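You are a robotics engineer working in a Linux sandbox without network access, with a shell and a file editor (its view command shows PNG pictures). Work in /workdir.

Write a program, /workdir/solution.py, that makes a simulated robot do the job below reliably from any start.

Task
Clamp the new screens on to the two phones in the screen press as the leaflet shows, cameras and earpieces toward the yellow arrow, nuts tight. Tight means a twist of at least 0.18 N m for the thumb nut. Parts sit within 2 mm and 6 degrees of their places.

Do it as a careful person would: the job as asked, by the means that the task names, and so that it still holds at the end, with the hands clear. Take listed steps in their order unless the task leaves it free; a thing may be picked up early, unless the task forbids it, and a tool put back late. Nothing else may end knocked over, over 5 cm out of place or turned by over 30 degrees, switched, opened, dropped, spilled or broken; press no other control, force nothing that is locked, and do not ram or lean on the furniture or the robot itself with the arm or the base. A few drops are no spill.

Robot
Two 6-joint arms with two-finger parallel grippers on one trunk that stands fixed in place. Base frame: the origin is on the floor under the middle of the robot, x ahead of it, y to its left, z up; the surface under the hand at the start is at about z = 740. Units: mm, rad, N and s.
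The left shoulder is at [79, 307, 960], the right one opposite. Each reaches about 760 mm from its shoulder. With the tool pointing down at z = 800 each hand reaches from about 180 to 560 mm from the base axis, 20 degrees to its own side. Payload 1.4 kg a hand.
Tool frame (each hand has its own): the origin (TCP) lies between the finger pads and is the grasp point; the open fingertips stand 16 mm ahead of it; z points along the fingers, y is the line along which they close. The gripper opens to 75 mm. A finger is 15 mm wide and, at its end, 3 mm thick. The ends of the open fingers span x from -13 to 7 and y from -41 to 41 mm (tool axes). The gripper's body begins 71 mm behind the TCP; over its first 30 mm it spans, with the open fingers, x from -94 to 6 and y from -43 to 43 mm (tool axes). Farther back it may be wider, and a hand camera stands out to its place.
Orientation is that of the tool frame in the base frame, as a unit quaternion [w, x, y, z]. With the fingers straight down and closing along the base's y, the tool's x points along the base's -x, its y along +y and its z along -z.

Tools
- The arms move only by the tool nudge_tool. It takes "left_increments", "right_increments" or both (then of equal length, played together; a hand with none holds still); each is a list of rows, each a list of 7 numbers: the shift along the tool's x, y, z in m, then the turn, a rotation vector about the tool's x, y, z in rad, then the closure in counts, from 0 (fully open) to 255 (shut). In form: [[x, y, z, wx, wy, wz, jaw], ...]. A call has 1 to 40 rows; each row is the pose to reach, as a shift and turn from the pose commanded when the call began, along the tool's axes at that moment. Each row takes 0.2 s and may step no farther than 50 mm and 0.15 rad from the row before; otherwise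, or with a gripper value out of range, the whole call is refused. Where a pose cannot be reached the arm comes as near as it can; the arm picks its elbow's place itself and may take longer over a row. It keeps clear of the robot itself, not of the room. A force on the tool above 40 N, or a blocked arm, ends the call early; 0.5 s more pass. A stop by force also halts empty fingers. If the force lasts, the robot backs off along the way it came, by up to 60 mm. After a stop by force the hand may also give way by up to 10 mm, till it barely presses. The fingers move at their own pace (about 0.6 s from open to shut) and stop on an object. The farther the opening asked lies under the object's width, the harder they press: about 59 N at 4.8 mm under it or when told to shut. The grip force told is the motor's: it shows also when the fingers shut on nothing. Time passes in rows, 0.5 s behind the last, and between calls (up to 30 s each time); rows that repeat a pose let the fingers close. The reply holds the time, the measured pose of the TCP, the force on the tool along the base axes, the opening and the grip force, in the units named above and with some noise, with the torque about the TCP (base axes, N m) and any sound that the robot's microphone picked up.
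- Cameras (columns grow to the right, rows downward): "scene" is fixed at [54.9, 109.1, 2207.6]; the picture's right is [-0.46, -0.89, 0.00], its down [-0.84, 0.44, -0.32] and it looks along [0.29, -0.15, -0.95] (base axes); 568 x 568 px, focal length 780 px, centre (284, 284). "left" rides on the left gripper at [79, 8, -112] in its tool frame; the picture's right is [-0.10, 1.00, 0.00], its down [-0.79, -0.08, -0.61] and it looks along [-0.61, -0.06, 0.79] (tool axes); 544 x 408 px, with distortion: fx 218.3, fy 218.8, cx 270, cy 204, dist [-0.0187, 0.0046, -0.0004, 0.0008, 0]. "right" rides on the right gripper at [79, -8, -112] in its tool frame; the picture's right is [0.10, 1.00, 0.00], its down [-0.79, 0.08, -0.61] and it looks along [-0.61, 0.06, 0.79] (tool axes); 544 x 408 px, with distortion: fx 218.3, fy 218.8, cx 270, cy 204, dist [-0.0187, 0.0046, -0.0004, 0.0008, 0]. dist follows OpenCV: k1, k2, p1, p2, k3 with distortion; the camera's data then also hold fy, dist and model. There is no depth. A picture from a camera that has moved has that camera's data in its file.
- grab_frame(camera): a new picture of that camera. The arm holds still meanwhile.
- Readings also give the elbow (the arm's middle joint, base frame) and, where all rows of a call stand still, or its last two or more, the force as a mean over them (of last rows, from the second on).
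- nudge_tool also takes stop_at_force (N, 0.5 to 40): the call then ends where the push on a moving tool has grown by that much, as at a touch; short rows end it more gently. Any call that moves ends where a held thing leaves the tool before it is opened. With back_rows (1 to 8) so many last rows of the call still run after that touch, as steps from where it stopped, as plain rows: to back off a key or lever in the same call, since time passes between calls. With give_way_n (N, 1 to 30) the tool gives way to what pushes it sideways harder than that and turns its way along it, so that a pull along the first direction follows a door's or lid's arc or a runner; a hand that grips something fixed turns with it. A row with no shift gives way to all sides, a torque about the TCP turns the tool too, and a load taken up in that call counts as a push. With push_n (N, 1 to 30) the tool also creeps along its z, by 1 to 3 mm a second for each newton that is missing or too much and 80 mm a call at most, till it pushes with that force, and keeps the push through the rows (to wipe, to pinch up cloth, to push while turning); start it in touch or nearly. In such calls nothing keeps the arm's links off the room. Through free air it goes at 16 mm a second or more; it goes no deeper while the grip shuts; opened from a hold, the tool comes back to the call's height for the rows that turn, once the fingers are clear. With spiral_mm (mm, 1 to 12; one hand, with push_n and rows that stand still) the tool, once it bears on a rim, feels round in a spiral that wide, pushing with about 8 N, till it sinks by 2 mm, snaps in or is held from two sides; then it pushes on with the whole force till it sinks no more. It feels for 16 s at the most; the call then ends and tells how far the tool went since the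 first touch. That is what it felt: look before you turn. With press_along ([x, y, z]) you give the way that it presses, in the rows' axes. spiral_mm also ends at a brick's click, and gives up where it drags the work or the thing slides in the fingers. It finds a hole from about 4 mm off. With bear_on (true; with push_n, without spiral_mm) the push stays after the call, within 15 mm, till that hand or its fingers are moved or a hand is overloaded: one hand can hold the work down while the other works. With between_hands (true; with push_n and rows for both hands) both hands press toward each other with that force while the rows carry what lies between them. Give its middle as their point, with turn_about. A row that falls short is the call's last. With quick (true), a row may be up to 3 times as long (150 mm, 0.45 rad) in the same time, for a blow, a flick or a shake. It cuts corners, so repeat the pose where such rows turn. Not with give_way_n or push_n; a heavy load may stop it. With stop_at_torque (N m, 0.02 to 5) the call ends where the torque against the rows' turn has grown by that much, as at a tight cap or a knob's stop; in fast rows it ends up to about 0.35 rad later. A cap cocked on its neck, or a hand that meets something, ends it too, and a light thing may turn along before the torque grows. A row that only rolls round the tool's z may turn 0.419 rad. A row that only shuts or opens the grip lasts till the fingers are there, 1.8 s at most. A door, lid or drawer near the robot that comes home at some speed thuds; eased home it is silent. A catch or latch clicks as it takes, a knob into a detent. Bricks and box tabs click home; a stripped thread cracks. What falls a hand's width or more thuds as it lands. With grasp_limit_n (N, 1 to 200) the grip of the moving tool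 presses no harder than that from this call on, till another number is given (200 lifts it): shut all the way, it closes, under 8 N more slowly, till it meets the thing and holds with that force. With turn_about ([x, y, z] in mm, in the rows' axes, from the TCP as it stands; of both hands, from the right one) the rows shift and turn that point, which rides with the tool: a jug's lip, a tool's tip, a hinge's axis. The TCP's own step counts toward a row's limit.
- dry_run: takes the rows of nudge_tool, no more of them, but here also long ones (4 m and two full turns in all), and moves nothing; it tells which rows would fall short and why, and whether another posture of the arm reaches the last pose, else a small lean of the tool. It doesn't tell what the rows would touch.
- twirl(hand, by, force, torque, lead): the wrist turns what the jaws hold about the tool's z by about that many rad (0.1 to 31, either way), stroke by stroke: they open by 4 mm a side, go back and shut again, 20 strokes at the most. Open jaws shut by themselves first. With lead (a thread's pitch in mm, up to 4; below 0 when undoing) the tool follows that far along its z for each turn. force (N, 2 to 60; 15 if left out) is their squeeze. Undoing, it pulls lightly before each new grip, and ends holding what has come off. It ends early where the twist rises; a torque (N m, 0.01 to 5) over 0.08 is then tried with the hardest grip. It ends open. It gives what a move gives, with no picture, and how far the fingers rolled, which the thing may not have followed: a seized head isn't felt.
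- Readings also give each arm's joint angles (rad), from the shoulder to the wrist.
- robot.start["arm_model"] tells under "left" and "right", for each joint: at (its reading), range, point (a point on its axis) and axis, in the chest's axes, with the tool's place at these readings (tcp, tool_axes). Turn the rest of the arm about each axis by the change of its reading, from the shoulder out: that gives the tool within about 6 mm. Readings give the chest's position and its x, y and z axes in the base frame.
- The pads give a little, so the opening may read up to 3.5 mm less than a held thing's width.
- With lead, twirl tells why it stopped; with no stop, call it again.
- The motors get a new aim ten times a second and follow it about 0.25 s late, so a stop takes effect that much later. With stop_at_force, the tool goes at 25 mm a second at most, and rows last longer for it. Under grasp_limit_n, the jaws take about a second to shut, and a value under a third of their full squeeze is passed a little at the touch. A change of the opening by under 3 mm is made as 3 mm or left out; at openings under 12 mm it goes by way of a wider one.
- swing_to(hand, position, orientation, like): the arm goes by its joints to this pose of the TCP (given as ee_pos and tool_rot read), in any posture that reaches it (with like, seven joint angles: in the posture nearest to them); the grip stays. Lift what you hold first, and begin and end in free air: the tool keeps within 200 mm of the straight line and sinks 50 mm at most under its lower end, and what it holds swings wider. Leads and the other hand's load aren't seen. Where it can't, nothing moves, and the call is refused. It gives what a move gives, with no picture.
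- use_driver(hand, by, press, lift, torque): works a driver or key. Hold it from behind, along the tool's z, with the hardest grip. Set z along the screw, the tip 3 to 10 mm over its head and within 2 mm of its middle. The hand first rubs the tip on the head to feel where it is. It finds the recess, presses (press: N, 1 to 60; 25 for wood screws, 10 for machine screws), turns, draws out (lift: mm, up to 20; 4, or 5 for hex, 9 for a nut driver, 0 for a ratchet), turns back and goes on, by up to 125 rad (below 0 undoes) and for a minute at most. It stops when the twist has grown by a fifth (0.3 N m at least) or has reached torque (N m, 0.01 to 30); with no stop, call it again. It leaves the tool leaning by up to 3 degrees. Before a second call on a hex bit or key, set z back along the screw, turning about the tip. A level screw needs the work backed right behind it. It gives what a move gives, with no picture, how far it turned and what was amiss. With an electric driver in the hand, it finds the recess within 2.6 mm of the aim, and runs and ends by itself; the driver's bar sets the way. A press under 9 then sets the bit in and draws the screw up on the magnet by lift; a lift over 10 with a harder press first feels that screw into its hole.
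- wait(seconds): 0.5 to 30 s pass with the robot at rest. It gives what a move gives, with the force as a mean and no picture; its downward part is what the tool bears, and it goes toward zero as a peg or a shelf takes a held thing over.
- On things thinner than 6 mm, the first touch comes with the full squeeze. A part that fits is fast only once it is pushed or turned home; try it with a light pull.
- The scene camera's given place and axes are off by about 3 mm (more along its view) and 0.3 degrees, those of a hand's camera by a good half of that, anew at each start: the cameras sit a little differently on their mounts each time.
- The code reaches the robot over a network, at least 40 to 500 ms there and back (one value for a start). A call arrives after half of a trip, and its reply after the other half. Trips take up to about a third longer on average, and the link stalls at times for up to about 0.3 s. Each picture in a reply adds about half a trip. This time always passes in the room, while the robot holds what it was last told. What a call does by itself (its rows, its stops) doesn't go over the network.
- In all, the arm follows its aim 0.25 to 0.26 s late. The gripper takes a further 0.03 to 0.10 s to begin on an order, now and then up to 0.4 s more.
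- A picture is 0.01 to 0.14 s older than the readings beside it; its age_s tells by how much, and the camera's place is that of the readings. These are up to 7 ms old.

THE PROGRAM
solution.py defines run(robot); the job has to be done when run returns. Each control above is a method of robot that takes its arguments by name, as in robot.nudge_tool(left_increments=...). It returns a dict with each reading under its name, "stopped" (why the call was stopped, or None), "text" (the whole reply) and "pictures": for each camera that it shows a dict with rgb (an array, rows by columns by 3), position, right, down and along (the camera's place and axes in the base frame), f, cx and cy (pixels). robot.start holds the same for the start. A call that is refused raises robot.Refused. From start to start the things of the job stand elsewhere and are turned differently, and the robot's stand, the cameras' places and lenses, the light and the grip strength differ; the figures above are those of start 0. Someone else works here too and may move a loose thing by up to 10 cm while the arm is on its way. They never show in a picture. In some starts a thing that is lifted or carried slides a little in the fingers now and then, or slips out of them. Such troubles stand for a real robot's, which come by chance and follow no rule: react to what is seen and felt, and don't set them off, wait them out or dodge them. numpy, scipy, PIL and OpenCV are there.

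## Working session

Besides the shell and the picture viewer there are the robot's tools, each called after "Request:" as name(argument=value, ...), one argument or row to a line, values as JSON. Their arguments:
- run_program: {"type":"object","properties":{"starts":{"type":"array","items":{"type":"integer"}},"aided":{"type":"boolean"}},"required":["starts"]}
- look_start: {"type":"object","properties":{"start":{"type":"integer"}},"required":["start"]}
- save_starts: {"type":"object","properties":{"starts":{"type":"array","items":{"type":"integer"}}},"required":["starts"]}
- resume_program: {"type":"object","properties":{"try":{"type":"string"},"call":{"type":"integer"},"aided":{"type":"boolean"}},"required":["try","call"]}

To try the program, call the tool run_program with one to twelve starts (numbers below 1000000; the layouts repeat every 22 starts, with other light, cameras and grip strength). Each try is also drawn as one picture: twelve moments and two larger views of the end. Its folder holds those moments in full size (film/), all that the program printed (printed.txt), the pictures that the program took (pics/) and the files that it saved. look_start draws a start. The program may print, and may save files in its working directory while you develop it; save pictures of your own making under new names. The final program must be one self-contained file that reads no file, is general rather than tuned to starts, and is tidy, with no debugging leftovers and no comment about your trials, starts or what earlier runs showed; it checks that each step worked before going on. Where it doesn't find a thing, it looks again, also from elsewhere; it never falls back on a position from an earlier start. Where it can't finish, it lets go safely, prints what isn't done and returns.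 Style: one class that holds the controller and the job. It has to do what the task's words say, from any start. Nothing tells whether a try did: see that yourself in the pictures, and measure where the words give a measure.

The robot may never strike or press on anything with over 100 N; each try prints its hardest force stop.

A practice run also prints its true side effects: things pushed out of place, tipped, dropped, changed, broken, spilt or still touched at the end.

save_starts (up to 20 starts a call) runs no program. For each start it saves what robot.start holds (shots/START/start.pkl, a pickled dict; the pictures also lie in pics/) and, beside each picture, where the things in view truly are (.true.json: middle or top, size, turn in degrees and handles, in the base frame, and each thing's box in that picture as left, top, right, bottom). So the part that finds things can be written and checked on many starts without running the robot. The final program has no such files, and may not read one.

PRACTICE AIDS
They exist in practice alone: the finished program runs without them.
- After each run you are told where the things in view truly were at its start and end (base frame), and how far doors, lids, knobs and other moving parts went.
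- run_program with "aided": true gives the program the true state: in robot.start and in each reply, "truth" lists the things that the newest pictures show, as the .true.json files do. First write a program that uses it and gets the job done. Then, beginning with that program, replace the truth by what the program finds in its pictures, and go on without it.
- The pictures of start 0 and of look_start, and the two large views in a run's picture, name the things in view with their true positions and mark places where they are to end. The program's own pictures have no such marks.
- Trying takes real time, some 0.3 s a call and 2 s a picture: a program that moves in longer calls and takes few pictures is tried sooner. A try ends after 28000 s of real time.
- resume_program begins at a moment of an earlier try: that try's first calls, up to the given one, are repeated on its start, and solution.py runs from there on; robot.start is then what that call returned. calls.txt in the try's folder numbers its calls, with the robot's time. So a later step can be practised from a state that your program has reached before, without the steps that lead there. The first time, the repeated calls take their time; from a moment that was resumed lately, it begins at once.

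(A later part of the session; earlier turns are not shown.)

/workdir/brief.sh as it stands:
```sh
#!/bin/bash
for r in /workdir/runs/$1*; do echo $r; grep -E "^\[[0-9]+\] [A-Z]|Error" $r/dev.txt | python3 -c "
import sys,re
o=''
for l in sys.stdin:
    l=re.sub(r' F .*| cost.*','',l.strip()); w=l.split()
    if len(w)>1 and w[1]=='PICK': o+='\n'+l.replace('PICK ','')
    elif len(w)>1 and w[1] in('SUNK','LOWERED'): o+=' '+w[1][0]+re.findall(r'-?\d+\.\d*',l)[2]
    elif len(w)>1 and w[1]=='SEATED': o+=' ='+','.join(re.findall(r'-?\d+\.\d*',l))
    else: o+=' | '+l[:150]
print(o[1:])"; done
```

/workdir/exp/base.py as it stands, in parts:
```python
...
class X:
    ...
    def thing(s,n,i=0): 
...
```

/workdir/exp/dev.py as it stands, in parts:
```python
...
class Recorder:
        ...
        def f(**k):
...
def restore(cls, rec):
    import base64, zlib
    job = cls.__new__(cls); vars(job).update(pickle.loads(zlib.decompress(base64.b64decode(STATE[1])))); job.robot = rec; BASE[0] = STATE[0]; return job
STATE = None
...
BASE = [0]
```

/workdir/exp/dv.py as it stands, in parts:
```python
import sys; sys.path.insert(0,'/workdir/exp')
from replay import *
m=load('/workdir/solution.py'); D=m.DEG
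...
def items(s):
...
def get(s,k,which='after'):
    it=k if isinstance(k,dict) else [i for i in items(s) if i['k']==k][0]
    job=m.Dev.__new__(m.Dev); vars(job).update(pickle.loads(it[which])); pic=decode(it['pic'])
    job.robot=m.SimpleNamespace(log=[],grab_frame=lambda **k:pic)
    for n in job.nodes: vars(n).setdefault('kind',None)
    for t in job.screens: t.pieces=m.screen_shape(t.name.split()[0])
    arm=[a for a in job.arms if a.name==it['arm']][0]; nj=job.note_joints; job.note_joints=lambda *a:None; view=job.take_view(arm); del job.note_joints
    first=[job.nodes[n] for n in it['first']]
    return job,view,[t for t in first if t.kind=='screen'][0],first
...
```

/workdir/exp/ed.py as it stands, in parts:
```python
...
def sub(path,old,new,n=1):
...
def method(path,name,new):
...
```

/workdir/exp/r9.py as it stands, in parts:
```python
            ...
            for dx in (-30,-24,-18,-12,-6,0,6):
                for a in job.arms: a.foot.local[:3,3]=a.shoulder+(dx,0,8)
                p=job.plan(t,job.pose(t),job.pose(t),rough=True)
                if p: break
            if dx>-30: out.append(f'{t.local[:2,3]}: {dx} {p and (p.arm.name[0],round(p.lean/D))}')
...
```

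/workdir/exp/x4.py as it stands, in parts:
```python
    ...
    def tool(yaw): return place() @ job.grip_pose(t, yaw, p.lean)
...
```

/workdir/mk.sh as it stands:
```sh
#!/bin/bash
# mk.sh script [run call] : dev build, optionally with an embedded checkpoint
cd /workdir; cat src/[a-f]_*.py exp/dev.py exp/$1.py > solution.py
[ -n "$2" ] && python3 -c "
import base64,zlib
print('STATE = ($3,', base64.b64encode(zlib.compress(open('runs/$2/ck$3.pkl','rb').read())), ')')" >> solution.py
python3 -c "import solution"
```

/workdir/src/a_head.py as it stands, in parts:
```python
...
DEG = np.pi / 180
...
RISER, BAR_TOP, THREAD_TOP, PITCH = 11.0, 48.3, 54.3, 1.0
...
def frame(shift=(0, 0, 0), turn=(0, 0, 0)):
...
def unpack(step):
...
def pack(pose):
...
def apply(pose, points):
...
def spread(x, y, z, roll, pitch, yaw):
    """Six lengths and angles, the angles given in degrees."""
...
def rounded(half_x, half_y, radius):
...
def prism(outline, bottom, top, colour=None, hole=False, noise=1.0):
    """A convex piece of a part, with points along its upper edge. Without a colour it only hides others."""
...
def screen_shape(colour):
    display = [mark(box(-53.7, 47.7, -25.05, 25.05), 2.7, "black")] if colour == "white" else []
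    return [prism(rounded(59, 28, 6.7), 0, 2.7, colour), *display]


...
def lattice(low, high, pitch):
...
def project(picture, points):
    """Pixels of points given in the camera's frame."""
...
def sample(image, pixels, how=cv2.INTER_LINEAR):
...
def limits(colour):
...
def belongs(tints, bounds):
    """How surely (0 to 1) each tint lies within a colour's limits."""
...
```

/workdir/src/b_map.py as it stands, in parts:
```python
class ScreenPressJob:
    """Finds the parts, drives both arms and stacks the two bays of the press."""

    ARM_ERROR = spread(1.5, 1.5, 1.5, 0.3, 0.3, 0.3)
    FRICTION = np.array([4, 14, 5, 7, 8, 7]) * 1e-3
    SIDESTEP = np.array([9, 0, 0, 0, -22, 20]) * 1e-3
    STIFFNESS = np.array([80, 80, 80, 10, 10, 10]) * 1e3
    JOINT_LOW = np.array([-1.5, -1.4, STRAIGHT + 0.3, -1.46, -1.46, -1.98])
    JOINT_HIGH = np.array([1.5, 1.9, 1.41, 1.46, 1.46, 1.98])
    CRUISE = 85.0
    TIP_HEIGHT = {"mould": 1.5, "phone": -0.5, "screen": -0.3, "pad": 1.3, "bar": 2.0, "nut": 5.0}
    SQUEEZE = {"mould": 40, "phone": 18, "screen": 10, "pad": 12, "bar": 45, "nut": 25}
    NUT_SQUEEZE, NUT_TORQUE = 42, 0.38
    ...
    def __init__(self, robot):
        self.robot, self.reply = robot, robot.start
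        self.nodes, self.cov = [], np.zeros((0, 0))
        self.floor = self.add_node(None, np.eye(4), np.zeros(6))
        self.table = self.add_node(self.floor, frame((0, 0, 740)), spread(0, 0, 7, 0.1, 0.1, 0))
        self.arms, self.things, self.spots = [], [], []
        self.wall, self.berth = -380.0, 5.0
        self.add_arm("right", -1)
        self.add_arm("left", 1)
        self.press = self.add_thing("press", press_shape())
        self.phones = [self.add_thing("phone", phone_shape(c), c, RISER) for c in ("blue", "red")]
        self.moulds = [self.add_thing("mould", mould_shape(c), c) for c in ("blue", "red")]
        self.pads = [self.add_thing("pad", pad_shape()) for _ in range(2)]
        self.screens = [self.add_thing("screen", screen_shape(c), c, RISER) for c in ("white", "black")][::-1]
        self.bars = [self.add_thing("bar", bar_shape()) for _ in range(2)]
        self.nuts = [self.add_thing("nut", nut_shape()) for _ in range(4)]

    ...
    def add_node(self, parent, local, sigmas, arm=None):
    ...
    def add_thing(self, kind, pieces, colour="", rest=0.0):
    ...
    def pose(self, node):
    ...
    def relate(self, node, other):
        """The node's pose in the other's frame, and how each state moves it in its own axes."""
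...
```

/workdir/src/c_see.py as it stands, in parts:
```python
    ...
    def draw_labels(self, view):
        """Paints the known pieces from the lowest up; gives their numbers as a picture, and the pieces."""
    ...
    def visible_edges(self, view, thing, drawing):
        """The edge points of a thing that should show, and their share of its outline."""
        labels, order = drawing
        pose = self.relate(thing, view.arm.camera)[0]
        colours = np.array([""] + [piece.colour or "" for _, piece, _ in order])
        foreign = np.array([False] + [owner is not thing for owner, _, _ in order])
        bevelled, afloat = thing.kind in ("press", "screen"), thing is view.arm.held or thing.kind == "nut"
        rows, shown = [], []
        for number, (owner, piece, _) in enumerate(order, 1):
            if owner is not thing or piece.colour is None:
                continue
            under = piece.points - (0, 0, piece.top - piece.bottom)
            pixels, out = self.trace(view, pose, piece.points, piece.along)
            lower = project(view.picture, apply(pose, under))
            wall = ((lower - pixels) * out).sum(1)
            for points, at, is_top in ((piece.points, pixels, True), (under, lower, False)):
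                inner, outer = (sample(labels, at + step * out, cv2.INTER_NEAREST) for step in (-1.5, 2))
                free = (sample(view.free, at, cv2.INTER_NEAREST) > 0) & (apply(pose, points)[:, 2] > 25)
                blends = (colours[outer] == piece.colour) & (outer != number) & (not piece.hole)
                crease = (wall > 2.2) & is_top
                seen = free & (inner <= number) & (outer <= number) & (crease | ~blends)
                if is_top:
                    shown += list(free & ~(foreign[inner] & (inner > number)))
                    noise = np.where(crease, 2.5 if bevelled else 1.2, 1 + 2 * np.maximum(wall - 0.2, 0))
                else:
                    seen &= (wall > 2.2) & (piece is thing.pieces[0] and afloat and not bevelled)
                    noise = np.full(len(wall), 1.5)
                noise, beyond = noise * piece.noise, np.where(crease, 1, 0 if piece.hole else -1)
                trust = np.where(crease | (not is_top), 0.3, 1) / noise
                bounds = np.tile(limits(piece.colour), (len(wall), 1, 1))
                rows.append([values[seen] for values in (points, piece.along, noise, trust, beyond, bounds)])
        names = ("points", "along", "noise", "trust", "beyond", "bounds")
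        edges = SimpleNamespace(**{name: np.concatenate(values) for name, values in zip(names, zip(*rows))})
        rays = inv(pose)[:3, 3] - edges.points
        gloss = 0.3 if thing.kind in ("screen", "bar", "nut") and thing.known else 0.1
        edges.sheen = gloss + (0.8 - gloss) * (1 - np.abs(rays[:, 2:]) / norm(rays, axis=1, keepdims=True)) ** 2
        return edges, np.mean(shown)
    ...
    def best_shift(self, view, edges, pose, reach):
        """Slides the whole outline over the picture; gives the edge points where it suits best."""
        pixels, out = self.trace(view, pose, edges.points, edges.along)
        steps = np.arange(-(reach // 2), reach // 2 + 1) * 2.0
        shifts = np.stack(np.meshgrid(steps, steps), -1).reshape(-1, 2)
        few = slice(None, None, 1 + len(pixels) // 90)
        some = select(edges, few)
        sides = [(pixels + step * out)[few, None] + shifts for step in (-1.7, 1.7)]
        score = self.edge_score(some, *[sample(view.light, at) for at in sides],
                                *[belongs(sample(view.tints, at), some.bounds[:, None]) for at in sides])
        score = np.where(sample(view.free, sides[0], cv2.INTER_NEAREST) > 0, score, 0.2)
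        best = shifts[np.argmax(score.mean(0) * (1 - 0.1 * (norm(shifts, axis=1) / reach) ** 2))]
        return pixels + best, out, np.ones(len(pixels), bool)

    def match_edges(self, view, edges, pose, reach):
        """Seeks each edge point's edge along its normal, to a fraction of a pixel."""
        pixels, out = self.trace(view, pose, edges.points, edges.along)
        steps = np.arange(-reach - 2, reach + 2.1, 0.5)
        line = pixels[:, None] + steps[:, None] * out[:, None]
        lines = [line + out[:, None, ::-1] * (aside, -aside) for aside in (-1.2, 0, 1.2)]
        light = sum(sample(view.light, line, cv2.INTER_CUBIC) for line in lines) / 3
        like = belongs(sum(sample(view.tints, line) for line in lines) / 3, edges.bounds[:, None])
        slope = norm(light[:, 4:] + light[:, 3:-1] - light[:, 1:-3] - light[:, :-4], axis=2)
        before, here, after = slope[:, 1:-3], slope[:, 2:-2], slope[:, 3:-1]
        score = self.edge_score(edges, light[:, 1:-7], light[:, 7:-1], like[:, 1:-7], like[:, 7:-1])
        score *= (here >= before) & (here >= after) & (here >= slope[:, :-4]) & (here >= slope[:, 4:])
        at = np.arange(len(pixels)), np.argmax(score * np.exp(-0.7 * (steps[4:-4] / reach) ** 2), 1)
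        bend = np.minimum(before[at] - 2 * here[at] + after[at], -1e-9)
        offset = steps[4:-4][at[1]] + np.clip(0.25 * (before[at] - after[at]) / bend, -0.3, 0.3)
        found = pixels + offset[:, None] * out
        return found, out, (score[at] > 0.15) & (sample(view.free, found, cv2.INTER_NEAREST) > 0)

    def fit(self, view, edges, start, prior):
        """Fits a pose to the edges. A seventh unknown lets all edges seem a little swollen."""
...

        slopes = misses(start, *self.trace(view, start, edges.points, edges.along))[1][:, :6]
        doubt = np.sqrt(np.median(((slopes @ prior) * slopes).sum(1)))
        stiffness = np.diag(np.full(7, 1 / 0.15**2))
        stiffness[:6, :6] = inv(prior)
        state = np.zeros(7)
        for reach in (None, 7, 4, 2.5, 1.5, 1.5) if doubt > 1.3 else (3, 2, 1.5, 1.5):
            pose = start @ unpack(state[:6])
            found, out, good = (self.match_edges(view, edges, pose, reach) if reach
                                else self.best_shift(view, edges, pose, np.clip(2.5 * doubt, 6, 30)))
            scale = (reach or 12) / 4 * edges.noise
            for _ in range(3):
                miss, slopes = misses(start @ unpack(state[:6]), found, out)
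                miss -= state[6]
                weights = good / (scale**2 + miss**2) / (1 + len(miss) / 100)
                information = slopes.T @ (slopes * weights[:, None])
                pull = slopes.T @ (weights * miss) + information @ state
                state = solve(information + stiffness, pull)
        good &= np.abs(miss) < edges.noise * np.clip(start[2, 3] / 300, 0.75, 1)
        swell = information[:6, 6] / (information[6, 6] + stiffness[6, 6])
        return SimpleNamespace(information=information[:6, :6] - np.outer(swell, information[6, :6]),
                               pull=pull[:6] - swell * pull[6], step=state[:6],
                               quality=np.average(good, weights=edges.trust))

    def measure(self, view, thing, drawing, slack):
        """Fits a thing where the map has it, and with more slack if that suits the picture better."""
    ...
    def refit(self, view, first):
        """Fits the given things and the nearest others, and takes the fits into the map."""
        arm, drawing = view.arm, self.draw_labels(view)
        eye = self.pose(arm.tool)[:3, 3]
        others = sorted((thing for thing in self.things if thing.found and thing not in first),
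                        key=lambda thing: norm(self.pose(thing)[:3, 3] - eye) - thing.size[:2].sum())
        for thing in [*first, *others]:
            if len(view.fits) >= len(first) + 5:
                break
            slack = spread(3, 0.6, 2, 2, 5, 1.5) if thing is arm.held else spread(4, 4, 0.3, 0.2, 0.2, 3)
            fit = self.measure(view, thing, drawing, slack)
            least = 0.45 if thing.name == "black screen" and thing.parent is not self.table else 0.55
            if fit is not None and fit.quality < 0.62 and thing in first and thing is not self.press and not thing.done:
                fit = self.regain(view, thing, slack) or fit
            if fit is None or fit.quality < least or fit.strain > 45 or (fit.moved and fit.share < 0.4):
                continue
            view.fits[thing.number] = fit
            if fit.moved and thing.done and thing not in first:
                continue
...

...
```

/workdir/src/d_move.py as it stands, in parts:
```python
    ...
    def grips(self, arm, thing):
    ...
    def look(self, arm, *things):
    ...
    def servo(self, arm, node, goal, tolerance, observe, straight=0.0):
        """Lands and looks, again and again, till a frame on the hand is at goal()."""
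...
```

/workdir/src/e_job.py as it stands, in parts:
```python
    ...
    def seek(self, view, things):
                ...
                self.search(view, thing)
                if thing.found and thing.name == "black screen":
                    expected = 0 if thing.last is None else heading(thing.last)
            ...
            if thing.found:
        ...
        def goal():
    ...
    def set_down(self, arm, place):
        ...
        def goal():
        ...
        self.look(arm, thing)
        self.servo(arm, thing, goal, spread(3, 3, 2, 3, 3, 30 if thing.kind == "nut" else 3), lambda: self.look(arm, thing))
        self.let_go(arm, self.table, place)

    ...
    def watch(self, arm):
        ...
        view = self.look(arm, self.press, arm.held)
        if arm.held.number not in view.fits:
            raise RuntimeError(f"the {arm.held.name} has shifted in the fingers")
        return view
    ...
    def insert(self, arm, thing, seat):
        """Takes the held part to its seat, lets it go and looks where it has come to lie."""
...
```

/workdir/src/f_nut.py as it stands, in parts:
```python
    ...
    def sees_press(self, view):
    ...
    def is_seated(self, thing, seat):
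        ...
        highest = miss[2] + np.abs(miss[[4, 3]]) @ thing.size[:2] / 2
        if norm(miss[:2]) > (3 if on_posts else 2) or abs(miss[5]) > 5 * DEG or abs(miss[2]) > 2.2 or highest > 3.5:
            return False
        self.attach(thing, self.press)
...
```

```bash
cd /workdir && cat > /tmp/e.py <<'E'
import sys; sys.path.insert(0,'/workdir/exp')
from ed import *
sub('c_','''        return found, out, (score[at] > 0.15) & (sample(view.free, found, cv2.INTER_NEAREST) > 0)''','''        return found, out, score[at] * sample(view.free, found, cv2.INTER_NEAREST)''')
sub('c_','''        return pixels + best, out, np.ones(len(pixels), bool)''','''        return pixels + best, out, np.ones(len(pixels))''')
sub('c_','''            found, out, good = (self.match_edges(view, edges, pose, reach) if reach
                                else self.best_shift(view, edges, pose, np.clip(2.5 * doubt, 6, 30)))
            scale = (reach or 12) / 4 * edges.noise''','''            found, out, score = (self.match_edges(view, edges, pose, reach) if reach
                                 else self.best_shift(view, edges, pose, np.clip(2.5 * doubt, 6, 30)))
            good, scale = score > 0.15, (reach or 12) / 4 * edges.noise''')
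sub('c_','''                               quality=np.average(good, weights=edges.trust))''','''                               quality=np.average(good, weights=edges.trust),
                               clarity=np.average(good * score, weights=edges.trust))''')
E
python3 /tmp/e.py && ./mk.sh x5 && cat > exp/z2.py <<'E'
from dv import *
GOOD={23:(0,999),27:(0,999),29:(0,999),30:(0,999),34:(0,999),36:(0,999),38:(0,999),42:(0,999),43:(0,999),58:(0,999),64:(0,999),65:(0,999),49:(0,999),61:(0,999)}
R={'mat':[],'held':[],'seat':[]}
for s in GOOD:
    seen=set()
    for it in items(s):
        job,view,t,_=get(s,it)
        if t.name!='black screen': continue
        cat='held' if t is view.arm.held else 'seat' if t.parent is job.press else 'mat'
        if cat in seen or (cat=='held' and len(it['first'])<2): continue
        seen.add(cat); L=t.local; slack=m.spread(1.5,.15,2.5,1,4,.25) if cat=='held' else m.spread(4,4,.3,.2,.2,3); T=[];F=[]
        for dx in (0,-4,4,-8,8,-12,12):
            t.local=L@m.frame((dx,0,0)); f=job.measure(view,t,job.draw_labels(view),slack)
            if f is None or f.strain>20: continue
            e=m.pack(m.inv(L)@t.local@m.unpack(f.step)); (F if np.abs(e[:2]).max()>2 else T).append((f.quality,f.clarity,e[0]))
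        T=np.array(T or [(0,0,0)]);F=np.array(F or [(0,0,0)]); R[cat].append(f'{s}:{T[:,0].max()*100:.0f}/{F[:,0].max()*100:.0f},{T[:,1].max()*100:.0f}/{F[:,1].max()*100:.0f}({T[T[:,1].argmax(),2]:.1f})')
for k,v in R.items(): print(k,*v)
E
python3 exp/z2.py; cat > /tmp/e.py <<'E'
import sys; sys.path.insert(0,'/workdir/exp')
from ed import *
sub('a_','prism(rounded(59, 28, 6.7), 0, 2.7, colour)','prism(rounded(59, 28, 6.7), 0.5, 2.7, colour)')
sub('c_','''                    noise = np.where(crease, 2.5 if bevelled else 1.2, 1 + 2 * np.maximum(wall - 0.2, 0))
                else:
                    seen &= (wall > 2.2) & (piece is thing.pieces[0] and afloat and not bevelled)
                    noise = np.full(len(wall), 1.5)
''','''                    seen &= crease | (wall <= 0) | (not thin)
                    noise = np.where(crease, 2.5 if bevelled else 1.2, 1 + 2 * np.maximum(wall - 0.2, 0))
                else:
                    seen &= (wall > 0) if thin else (wall > 2.2) & (piece is thing.pieces[0] and afloat)
                    noise = np.full(len(wall), 1.5)
''')
sub('c_','''np.where(crease | (not is_top), 0.3, 1)''','''np.where(crease | (not is_top and not thin), 0.3, 1)''')
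sub('c_','''        rows, shown = [], []''','''        thin, rows, shown = thing.kind == "screen", [], []''')
E
python3 /tmp/e.py && ./mk.sh x5 && python3 exp/z2.py
```

```text
mat 23:0/0,0/0(0.0) 27:0/0,0/0(0.0) 29:0/0,0/0(0.0) 30:0/0,0/0(0.0) 34:0/0,0/0(0.0) 36:0/0,0/0(0.0) 38:0/0,0/0(0.0) 42:0/0,0/0(0.0) 43:0/0,0/0(0.0) 58:92/92,40/39(-0.1) 64:96/75,61/39(-0.0) 65:98/74,63/41(-0.0) 49:96/85,62/45(0.1) 61:94/91,56/54(-0.0)
held 23:90/92,55/54(0.1) 27:96/97,60/59(-0.1) 29:84/83,51/49(0.1) 30:95/94,55/53(-0.0) 34:90/83,42/39(0.0) 36:94/95,52/54(0.0) 38:56/66,32/33(-0.2) 42:91/82,48/43(0.3) 43:90/90,46/46(-0.0) 58:80/85,41/46(0.2) 64:86/78,46/40(0.1) 65:86/89,53/57(-0.2) 49:98/100,61/61(-0.1) 61:90/90,57/58(0.1)
seat 23:0/0,0/0(0.0) 27:0/0,0/0(0.0) 29:0/0,0/0(0.0) 30:0/0,0/0(0.0) 34:0/0,0/0(0.0) 36:0/0,0/0(0.0) 38:0/0,0/0(0.0) 42:0/0,0/0(0.0) 43:0/0,0/0(0.0) 58:97/97,31/32(0.1) 64:69/69,31/21(-0.3) 65:97/96,34/31(0.0) 49:97/95,32/29(0.1) 61:95/96,35/32(0.1)
mat 23:0/0,0/0(0.0) 27:0/0,0/0(0.0) 29:0/0,0/0(0.0) 30:0/0,0/0(0.0) 34:0/0,0/0(0.0) 36:0/0,0/0(0.0) 38:0/0,0/0(0.0) 42:0/0,0/0(0.0) 43:0/0,0/0(0.0) 58:92/75,37/33(1.1) 64:96/69,61/39(0.3) 65:93/83,57/48(0.1) 49:94/83,61/43(-0.4) 61:97/79,56/40(0.9)
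held 23:87/80,52/45(0.8) 27:93/87,55/51(-0.1) 29:83/70,49/41(0.2) 30:92/91,51/48(-0.1) 34:85/78,40/35(0.1) 36:92/90,50/47(0.1) 38:62/63,37/29(0.1) 42:88/73,46/36(1.6) 43:84/78,42/40(0.0) 58:78/78,40/39(0.3) 64:88/73,47/37(0.5) 65:84/81,51/48(-0.2) 49:95/93,57/54(-0.1) 61:90/87,50/47(1.5)
seat 23:0/0,0/0(0.0) 27:0/0,0/0(0.0) 29:0/0,0/0(0.0) 30:0/0,0/0(0.0) 34:0/0,0/0(0.0) 36:0/0,0/0(0.0) 38:0/0,0/0(0.0) 42:0/0,0/0(0.0) 43:0/0,0/0(0.0) 58:97/91,31/28(-0.2) 64:73/60,33/20(0.4) 65:98/94,33/28(-0.3) 49:95/96,31/28(1.8) 61:97/93,37/30(1.2)
```

```bash
cd /workdir && python3 - <<'E'
p='/workdir/exp/dv.py'; s=open(p).read()
s=s.replace("    for t in job.screens:","""    for a in job.arms:
        if not hasattr(a,'foot'): a.foot=a.tool.parent=job.add_node(None,m.frame(a.shoulder),np.zeros(6)); job.berth=5
    for t in job.screens:""")
open(p,'w').write(s)
E
cat > exp/z3.py <<'E'
from dv import *
R={}
for s in (23,27,29,30,34,36,38,42,43,58,64,65,49,61):
    for it in items(s):
        job,view,t,_=get(s,it)
        cat=('held' if len(it['first'])>1 else 'mat') if t is view.arm.held else 'seat' if t.parent is job.press else 'mat'
        t.pieces=t.pieces[:1]
        e,_=job.visible_edges(view,t,job.draw_labels(view)); M=job.relate(t,view.arm.camera)[0]
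        f=job.fit(view,e,M,np.diag(m.spread(1,1,.01,.01,.01,.5)**2))
        R.setdefault((t.name,cat),[]).append((f.step[0]*-np.sign(m.inv(M)[0,3]),f.quality))
for k,v in R.items(): v=np.array(v); print(k,len(v),np.round(np.percentile(v[:,0],(5,25,50,75,95)),2).tolist(),np.round(np.percentile(v[:,1],(5,50)),2).tolist())
E
python3 exp/z3.py;python3 exp/z2.py | grep -v held
```

```text
('white screen', 'mat') 63 [-0.1, 0.05, 0.08, 0.15, 0.25] [0.95, 1.0]
('white screen', 'held') 72 [-0.15, 0.08, 0.15, 0.21, 0.41] [0.94, 1.0]
('white screen', 'seat') 14 [0.09, 0.1, 0.11, 0.24, 0.55] [1.0, 1.0]
('black screen', 'mat') 57 [-0.4, 0.03, 0.15, 0.26, 0.41] [0.83, 0.91]
('black screen', 'held') 79 [-0.61, -0.15, -0.0, 0.19, 1.0] [0.65, 0.82]
('black screen', 'seat') 14 [-0.25, 0.01, 0.19, 0.45, 1.41] [0.71, 0.92]
mat 23:81/73,49/39(0.4) 27:100/78,64/36(-0.2) 29:92/68,56/35(0.3) 30:98/83,62/41(0.3) 34:87/76,52/39(1.2) 36:91/77,55/37(0.1) 38:99/72,77/53(0.3) 42:97/75,67/44(0.4) 43:90/77,54/42(-0.0) 58:92/75,37/33(1.1) 64:96/69,61/39(0.3) 65:93/83,57/48(0.1) 49:94/83,61/43(-0.4) 61:97/79,56/40(0.9)
seat 23:90/96,35/33(0.2) 27:95/94,32/26(1.6) 29:87/73,34/27(0.5) 30:97/97,36/31(0.2) 34:94/88,34/32(0.1) 36:95/95,32/30(-0.2) 38:75/79,31/22(0.6) 42:72/71,28/20(0.5) 43:98/97,36/32(1.4) 58:97/91,31/28(-0.2) 64:73/60,33/20(0.4) 65:98/94,33/28(-0.3) 49:95/96,31/28(1.8) 61:97/93,37/30(1.2)
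```

```bash
cd /workdir && python3 - <<'E'
import re,glob,numpy as np
R={}
for d in sorted(glob.glob('runs/027*')+glob.glob('runs/031*')):
    for l in open(d+'/dev.txt'):
        m=re.match(r'\[(\d+)\] SEATED (.*?) \[(.*?)\]',l)
        if m:
            v=np.array(m[3].split(),float); k=m[2] if 'black' in m[2] else m[2].split()[-1]; R.setdefault(k,[]).append(v)
            if abs(v[2])>.9 or np.hypot(*v[:2])>1.5 or np.abs(v[3:5]).max()>1: print(d[-2:],m[1],m[2],v.tolist())
for k,v in R.items(): print(k,len(v),np.percentile(np.abs(v),85,axis=0).round(2).tolist())
E
cat > exp/z4.py <<'E'
from dv import *
for s in (23,27,28,29,30,34,36,38,42,43,45,46,58,64,65,49,61):
    was=False;o=[]
    for it in items(s):
        job,view,t,_=get(s,it)
        if t.name!='black screen': continue
        if t.parent is job.press and was:
            mo=job.moulds[0]; M=job.relate(mo,view.arm.camera)[0]; r=[]
            for p in mo.pieces:
                if p.top>20:
                    P=m.lattice((*p.outline.min(0)+1,21),(*p.outline.max(0)-1,21),2); uv=m.project(view.picture,m.apply(M,P)); fr=m.sample(view.free,uv,0)>0
                    r.append(m.belongs(m.sample(view.tints,uv),m.limits('blue'))[fr].mean() if fr.any() else 9)
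            o.append(f"{it['k']}:"+''.join('-' if x==9 else str(min(int(x*10),9)) for x in r))
        was=t is view.arm.held
    print(s,*o,end='; ')
E
python3 exp/z4.py
```

```text
28 207 black screen [-1.2, -2.6, 1.4, 0.1, 0.7, 0.2]
28 286 black screen [-0.2, -2.7, 0.1, -0.1, -0.1, 0.0]
45 171 black screen [0.2, -0.2, 2.5, 0.1, 0.3, -0.4]
46 175 black screen [0.5, 0.4, 1.8, -0.0, 0.2, -0.1]
46 194 pad [-0.6, 0.0, 1.3, 0.1, 2.2, 0.5]
46 233 pad [-1.9, 0.2, 1.8, 0.2, 1.3, -0.4]
mould 38 [0.7, 0.6, 0.3, 0.1, 0.2, 0.14]
phone 38 [0.5, 0.64, 0.2, 0.1, 0.3, 0.1]
screen 19 [0.3, 0.73, 0.2, 0.1, 0.2, 0.2]
black screen 20 [0.61, 0.51, 0.72, 0.1, 0.41, 0.41]
pad 35 [0.6, 0.49, 0.4, 0.1, 0.6, 0.2]
bar 29 [0.6, 0.5, 0.3, 0.1, 0.2, 0.1]
nut 50 [0.46, 0.46, 0.5, 0.1, 0.2, 0.2]
23 155:99997484; 27 186:99995050; 28 207:99377024 286:99998922 305:99997813; 29 403:99996999; 30 196:99993050; 34 166:71609999; 36 189:99996070; 38 134:99589999; 42 178:99799999; 43 162:99997070; 45 171:94937070 336:99289999; 46 175:92935083; 58 185:99996060; 64 138:99899999; 65 166:99995070; 49 180:99995050; 61 182:99997080; 
```

```bash
cd /workdir && cat > /tmp/e.py <<'E'
import sys; sys.path.insert(0,'/workdir/exp')
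from ed import *
sub('a_','prism(rounded(59, 28, 6.7), 0.5, 2.7, colour)','prism(rounded(59, 28, 6.7), 0.6, 2.7, colour)')
method('c_','regain','''
    def regain(self, view, thing, fit, slack):
        """Tries a thing farther along its length and, in the fingers, tipped; leaves it where it shows most clearly."""
        start = best = thing.local
        pitches = (0, -7, 7, -14, 14) if thing is view.arm.held else (0,)
        for shift, pitch in itertools.product((0, -6, 6, -12, 12, -18, 18), pitches):
            thing.local = start @ frame((shift, 0, 0), (0, pitch * DEG, 0))
            other = self.measure(view, thing, self.draw_labels(view), np.r_[3, slack[1:]])
            if other and other.quality > 0.7 and other.strain < 20 and other.share > 0.4 and other.clarity > fit.clarity + 0.03:
                fit, best, other.moved = other, thing.local, True
        thing.local = best
        return fit
''')
sub('c_','''            slack = spread(3, 0.6, 2, 2, 5, 1.5) if thing is arm.held else spread(4, 4, 0.3, 0.2, 0.2, 3)
            fit = self.measure(view, thing, drawing, slack)
            least = 0.45 if thing.name == "black screen" and thing.parent is not self.table else 0.55
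            if fit is not None and fit.quality < 0.62 and thing in first and thing is not self.press and not thing.done:
                fit = self.regain(view, thing, slack) or fit
            if fit is None or fit.quality < least or fit.strain > 45 or (fit.moved and fit.share < 0.4):
                continue
''','''            slack = self.TABLE_SLACK if thing is not arm.held else self.NUT_SLACK if thing.kind == "nut" else self.GRIP_SLACK
            fit = self.measure(view, thing, drawing, slack)
            if fit is None:
                continue
            doubtful, least = fit.quality < 0.62, 0.55
            if thing is self.black_screen:
                doubtful = thing.parent is self.table
                least = 0.7 if thing is arm.held else 0.55 if doubtful else 0.45
            if doubtful and thing in first and thing is not self.press and not thing.done:
                fit = self.regain(view, thing, fit, slack)
            if fit.quality < least or fit.strain > 45 or (fit.moved and fit.share < 0.4):
                continue
''')
sub('c_','''        """Fits the given things and the nearest others, and takes the fits into the map."""''','''        """Fits the given things and the nearest others, and takes the fits into the map.
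        The black screen hardly shows against the press, and the rim of its display can pass for its edge."""''')
sub('b_','''    FRICTION =''','''    TABLE_SLACK = spread(4, 4, 0.3, 0.2, 0.2, 3)
    GRIP_SLACK, NUT_SLACK = spread(0.4, 0.15, 2.5, 1, 4, 0.25), spread(1.5, 1.5, 2.5, 4, 4, 0)
    FRICTION =''')
sub('b_','''        self.screens = [self.add_thing("screen", screen_shape(c), c, RISER) for c in ("white", "black")][::-1]
''','''        white_screen, self.black_screen = [self.add_thing("screen", screen_shape(c), c, RISER) for c in ("white", "black")]
        self.screens = [self.black_screen, white_screen]
''')
sub('e_','thing.name == "black screen"','thing is self.black_screen',2)
sub('e_','''        if arm.held.number not in view.fits:
''','''        if arm.held.number not in view.fits and (arm.held is not self.black_screen or not self.sees_press(view)):
''')
sub('e_','''        self.servo(arm, thing, goal, spread(3, 3, 2, 3, 3, 30 if thing.kind == "nut" else 3), lambda: self.look(arm, thing))
''','''        try:
            self.servo(arm, thing, goal, spread(3, 3, 2, 3, 3, 3), lambda: self.look(arm, thing))
        except RuntimeError:
            if self.pose(thing)[2, 3] > goal()[2, 3] + 20 or not self.grips(arm, thing):
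                raise
''')
sub('f_','''        if norm(miss[:2]) > (3 if on_posts else 2) or abs(miss[5]) > 5 * DEG or abs(miss[2]) > 2.2 or highest > 3.5:
            return False''','''        if abs(miss[5]) > 5 * DEG or (np.r_[norm(miss[:2]), abs(miss[2]), highest] > np.r_[2, 1.3, 2.5] + on_posts).any():
            return False''')
E
python3 /tmp/e.py && ./mk.sh x5; d=runs/031_start56; awk -F'[][]' '$2>=12 && $2<=40' $d/dev.txt | grep -v "drive" | sed -E 's/ +/ /g' | cut -c1-130 | tail -32 | head -24; python3 exp/replay.py 031_start56 34 36 --raw; python3 -c "
import cv2;im=cv2.imread('/workdir/v/a.png');cv2.imwrite('/workdir/v/a.png',cv2.resize(im,None,fx=.7,fy=.7))"
```

```text
[35] cand red mould [ 394. -231. 24.] 0.96 0.36 1
[35] cand red mould [ 349. -219. 24.] 0.68 0.38 1
[35] cand red mould [ 424. -240. 24.] 0.99 0.19 7
[35] cand red mould [ 451. -252. 24.] 0.93 0.15 1
[35] cand red mould [ 397. -234. 36.] 0.96 0.32 5
[35] cand red mould [ 367. -225. 36.] 0.81 0.38 6
[35] cand red mould [ 427. -243. 36.] 0.99 0.15 12
[35] cand red mould [ 337. -219. 36.] 0.59 0.30 4
[35] cand red mould [ 274. -222. 36.] 0.46 0.20 2
[35] cand red mould [ 394. -234. 48.] 0.99 0.28 1
[35] cand red mould [ 364. -228. 48.] 0.78 0.22 9
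[35] cand red mould [ 424. -246. 48.] 0.99 0.11 2
[35] cand red mould [ 334. -222. 48.] 0.56 0.28 3
[35] cand red mould [ 283. -222. 48.] 0.47 0.20 7
[37] see pre:0.87/1 blumou:0.80/0 pad:1.00/0 blascr:1.00/0 blupho:0.86/0 
[37] cand red mould [ 383.3 -218.2 75.5] 0.86 0.26 3
[37] cand red mould [ 421. -270. 0.] 0.75 0.37 4
[37] cand red mould [ 439. -246. 0.] 0.70 0.20 2
[37] cand red mould [ 415. -264. 11.] 0.93 0.33 5
[37] cand red mould [ 403. -237. 24.] 0.92 0.23 0
[37] cand red mould [ 430. -249. 24.] 1.00 0.28 10
[37] cand red mould [ 403. -234. 36.] 0.97 0.22 2
[37] cand red mould [ 430. -246. 36.] 1.00 0.17 12
[37] cand red mould [ 400. -231. 48.] 1.00 0.20 5
```

View /workdir/v/a.png

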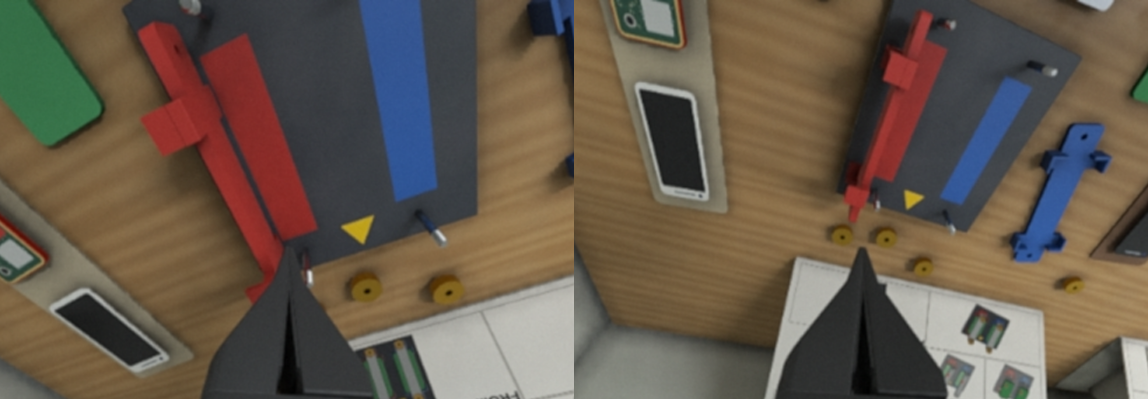

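```bash
cd /workdir && python3 - <<'E'
import re,glob
seen={}
for d in sorted(glob.glob('runs/0[23]*')):
    try: L=open(d+'/dev.txt').read().splitlines()
    except: continue
    n=0;o=[];name=''
    for l in L:
        w=l.split()
        if len(w)<2: continue
        if w[1]=='PICK': n+=1; name=' '.join(w[2:4]).replace(' right','').replace(' left','')
        if w[1]=='TROUBLE' and ('left the tool' in l or 'slipped' in l): o.append(name)
    if n>=1: seen.setdefault(d.split('start')[1],[]).append(f"{d[5:8]}:{n}{o or ''}")
print('; '.join(f"{k} {' '.join(v)}" for k,v in seen.items()).replace("'",""))
E
```

```text
0 020:10 021:1 023:1 024:1 025:1; 17 020:4; 27 026:6[red phone] 027:15; 28 026:9 027:21[red phone, white screen, white screen, black screen]; 29 026:33[white screen, pad, nut, nut] 027:16; 30 026:7[red mould, blue phone] 027:17[nut]; 34 026:12[blue mould] 027:18[blue phone, pad]; 36 026:8 027:16; 42 026:7 027:13; 43 026:9[blue phone] 027:13; 23 027:10; 38 027:15; 45 031:17[black screen, pad]; 46 031:18; 49 031:16[pad]; 52 031:8; 54 031:6; 56 031:1[red mould]; 58 031:19; 61 031:16; 64 031:15; 65 031:20
```

```bash
cd /workdir && python3 - <<'E'
p='/workdir/exp/dev.py'; s=open(p).read()
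if 'black_screen' not in s: s=s.replace("job.robot = rec; BASE","job.black_screen = job.screens[0]; job.robot = rec; BASE")
open(p,'w').write(s)
for f in('ck','dv'):
    p=f'/workdir/exp/{f}.py'; s=open(p).read()
    if 'black_screen' not in s: s=s.replace("job.robot=m.","job.black_screen=job.screens[0]; job.robot=m.")
    open(p,'w').write(s)
E
./brief.sh 031_start64 | grep nut | cut -c1-150; for s in 65 58; do ./brief.sh 031_start$s | grep -E "TROUBLE" | cut -c1-230; done; grep -B3 -A1 "TROUBLE" runs/031_start61/dev.txt | grep -v see | cut -c1-150 | sed -E 's/ +/ /g'; ./brief.sh 031_start45 | grep -E "black|DRAG" | cut -c1-330
```

```text
[260] nut left lean 30 S-2.6 L-0. =-0.1,0.,0.,0.,0.1,-0.1
[287] nut left lean 25 S-2.4 L-0.2 =-0.3,-0.1,0.2,-0.,-0.2,0.2
[309] nut right lean 35 S-3.6 L-0. =0.1,-0.1,0.1,0.1,-0.1,0.4
[340] nut right lean 35 S-4.3 L-0.3 =0.3,-0.1,-0.5,0.1,-0.2,0.2 | [365] TURN [-80.  46.] 0.6 | [419] TURN [80. 46.] None | [520] TURN [-80.  46.] None
[371] nut left lean 53 | [382] TROUBLE the nut is not where it was
[386] nut left lean 53 | [414] TROUBLE the fingers missed the nut
[416] nut left lean 49 | [420] TROUBLE the nut is not where it was
[31] red mould right lean 5 | [33] TROUBLE the red mould is not where it was
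[376] nut right lean 50 | [386] TROUBLE the nut is not where it was
[389] nut right lean 50 | [399] TROUBLE the nut is not where it was
[402] nut right lean 53 | [410] TROUBLE the nut is not where it was
[624] twist 0.3 26.3 36.4
[625] drive r 3 want [ 9 25 -48 54 -64 104] miss [ -2 -6 5 -4 29 -52] sag [ 0 -2 1 -5 3 2]
[625] twist 0.4 26.5 37.4
[626] TROUBLE the right arm fell short
[627] drive r 5 want [ 0 -41 -46 87 0 0] miss [ 2 9 33 -28 1 -1] sag [ 0 -2 1 -5 3 2]
--
[810] twist 0.37 26.3 39.1
[811] drive r 3 want [ 4 8 -13 17 -49 96] miss [ 1 -5 7 -8 20 -46] sag [-1 -2 0 -1 5 0]
[811] twist 0.44 26.5 39.5
[812] TROUBLE the right arm fell short
[813] drive r 5 want [ 0 -42 -50 91 0 0] miss [ 0 11 25 -25 1 -1] sag [-1 -2 0 -1 5 0]
[131] black screen right lean 25 L5. =0.2,-0.2,2.5,0.1,0.3,-0.4
[171] black screen right lean 5 | [229] HITCH the right hand did not settle | [271] HITCH the right hand did not settle | [296] HITCH stopped in row 4 (right hand): the held thing left the tool; the commanded pose is now the measured one | [296] TROUBLE stopped in row 4 (right hand): the held thing left the tool; the commanded p
[303] black screen right lean 0 L4. =-0.9,-0.6,0.6,-0.,-0.,0.1
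[382] bar right lean 5 S-5.4 L0.3 =0.4,-0.5,0.2,0.,0.,-0.1 | [405] DRAG bar [ 197.  -184.8  746.5] [50.  0.]
```

```bash
cd /workdir && for a in "58 376 424" "65 371 416"; do set -- $a; awk -F'[][]' -v a=$2 -v b=$3 '$2>a && $2<=b' runs/031_start$1/dev.txt | grep -E "servo|PICK|jaws|see" | sed -E 's/ +/ /g; s/servo tool//; s/see ([^ ]*).*/\1/' | cut -c1-75 | tr '\n' ' ' | cut -c1-1500; echo; done; python3 exp/ov.py 031_start58:384,386 031_start65:380,412 --zoom
```

```text
[378] nut:0.97/1 [380] nut:0.62/4 [380]  [ 5.8 2.5 -1.2 -0. -0.5 0.1] 2.9 [382] nut:0.83/0 [382]  [-5.2 1.4 0.1 -0.3 -0.1 0.4] 2.6 [384] nut:0.78/0 [384]  [-2.9 -1.4 -0.8 0.4 -0.1 0.3] 1.4 [386]  [389] pre:0.93/0 [389] PICK nut right lean 50 cost 91 [-9.3 2.7 20.6] at [669.7 -54.9 735.9] [391] nut:0.94/1 [393] nut:0.83/0 [393]  [-0.8 3.6 -2.2 -0.2 -0. 0.3] 2.8 [395] nut:0.61/4 [395]  [ 4.8 -2.1 -1.3 0.3 -0.2 -0.2] 2.4 [397] nut:0.80/0 [397]  [-4. 1.4 -0.2 -0.2 -0.1 0.4] 2.0 [399]  [402] pre:0.92/0 [402] PICK nut right lean 53 cost 94 [-4.5 -9.3 20.2] at [670.2 -54.9 735.6 [404] nut:0.93/0 [406] nut:0.75/4 [406]  [-1.9 -1. -1.7 0.4 -1.2 -0.2] 2.1 [408] nut:0.68/2 [408]  [-2.8 -2.3 0.8 0.2 -1. -0.4] 1.6 [410]  [413] pre:0.88/1 [413] PICK nut right lean 54 cost 104 [-4.6 -9.5 20.1] at [669.9 -54.7 735. [415] nut:0.99/1 [417] nut:0.90/3 [417]  [ 0.4 0.3 -0.5 0.3 -1.1 -0.3] 0.6 [418] jaws 0 26.7 21.5 [419] nut:0.95/0 [422] pre:1.00/1 [424] pre:1.00/0 [424] servo nut [-3.5 -2.8 -4. -0.7 -0.4 -1.1] 2.0 

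[374] nut:0.93/2 [376] nut:0.75/7 [376]  [-3. 1.9 -3.6 -1.2 -3.9 0.8] 4.5 [378] nut:0.82/8 [378]  [-0.5 2.8 -1.5 0.9 -0.3 1.1] 1.8 [380] nut:0.80/6 [380]  [-6.6 2.7 8.3 -0.6 -2.6 -1. ] 10.4 [382] blumou:0.72/2 [386] pre:0.98/1 [386] PICK nut left lean 53 cost 93 [-8.8 5.5 20.2] at [663. -42.2 735.6] [389] nut:0.91/0 [391] nut:0.75/1 [391]  [ 3.1 -3. 0.7 0.3 0.5 -0.4] 2.0 [393] nut:0.77/0 [393]  [ 4.5 -0.9 -0.1 0.1 0.3 0.2] 2.2 [395] nut:0.57/1 [395]  [-0.7 -1.8 1.4 0.2 0.3 -0.5] 1.7 [397] nut:0.64/0 [397]  [ 1.4 0.8 1.2 -0.6 -0.5 0. ] 1.4 [399] nut:0.76/5M [399]  [-7.8 4.8 12.8 1.4 1.2 -0.1] 15.9 [401] nut:0.76/3M [401]  [-6.4 4.2 -0.2 0.2 -0.3 -0.6] 3.2 [403] nut:0.91/5 [403]  [ 6. -1.8 -4.6 -0. -0.6 0.2] 5.8 [405] nut:0.67/3 [405]  [-3.2 -1.6 0.8 0.3 1.1 -1.1] 1.6 [407] nut:0.87/2 [407]  [ 0.5 -2.1 1.4 -0.1 -1.8 1.1] 1.7 [409] nut:0.62/1 [409]  [-3.1 0.1 0.4 0.2 0.2 -0.4] 1.5 [411] nut:0.72/3 [411]  [-4.4 1. 4.7 -0. 0. 0.1] 5.8 [413] nut:0.67/1 [413]  [ 2.7 -0.1 -1.1 0. -0.1 -0.2] 1.3 [414] jaws 0 0.0 0.0 [415] jaws 14.0 14.1 0.0 [416] PICK nut left lean 49 cost 73 [-7.2 6.1 20.8] at [645.3 -34.3 736.9] 
```

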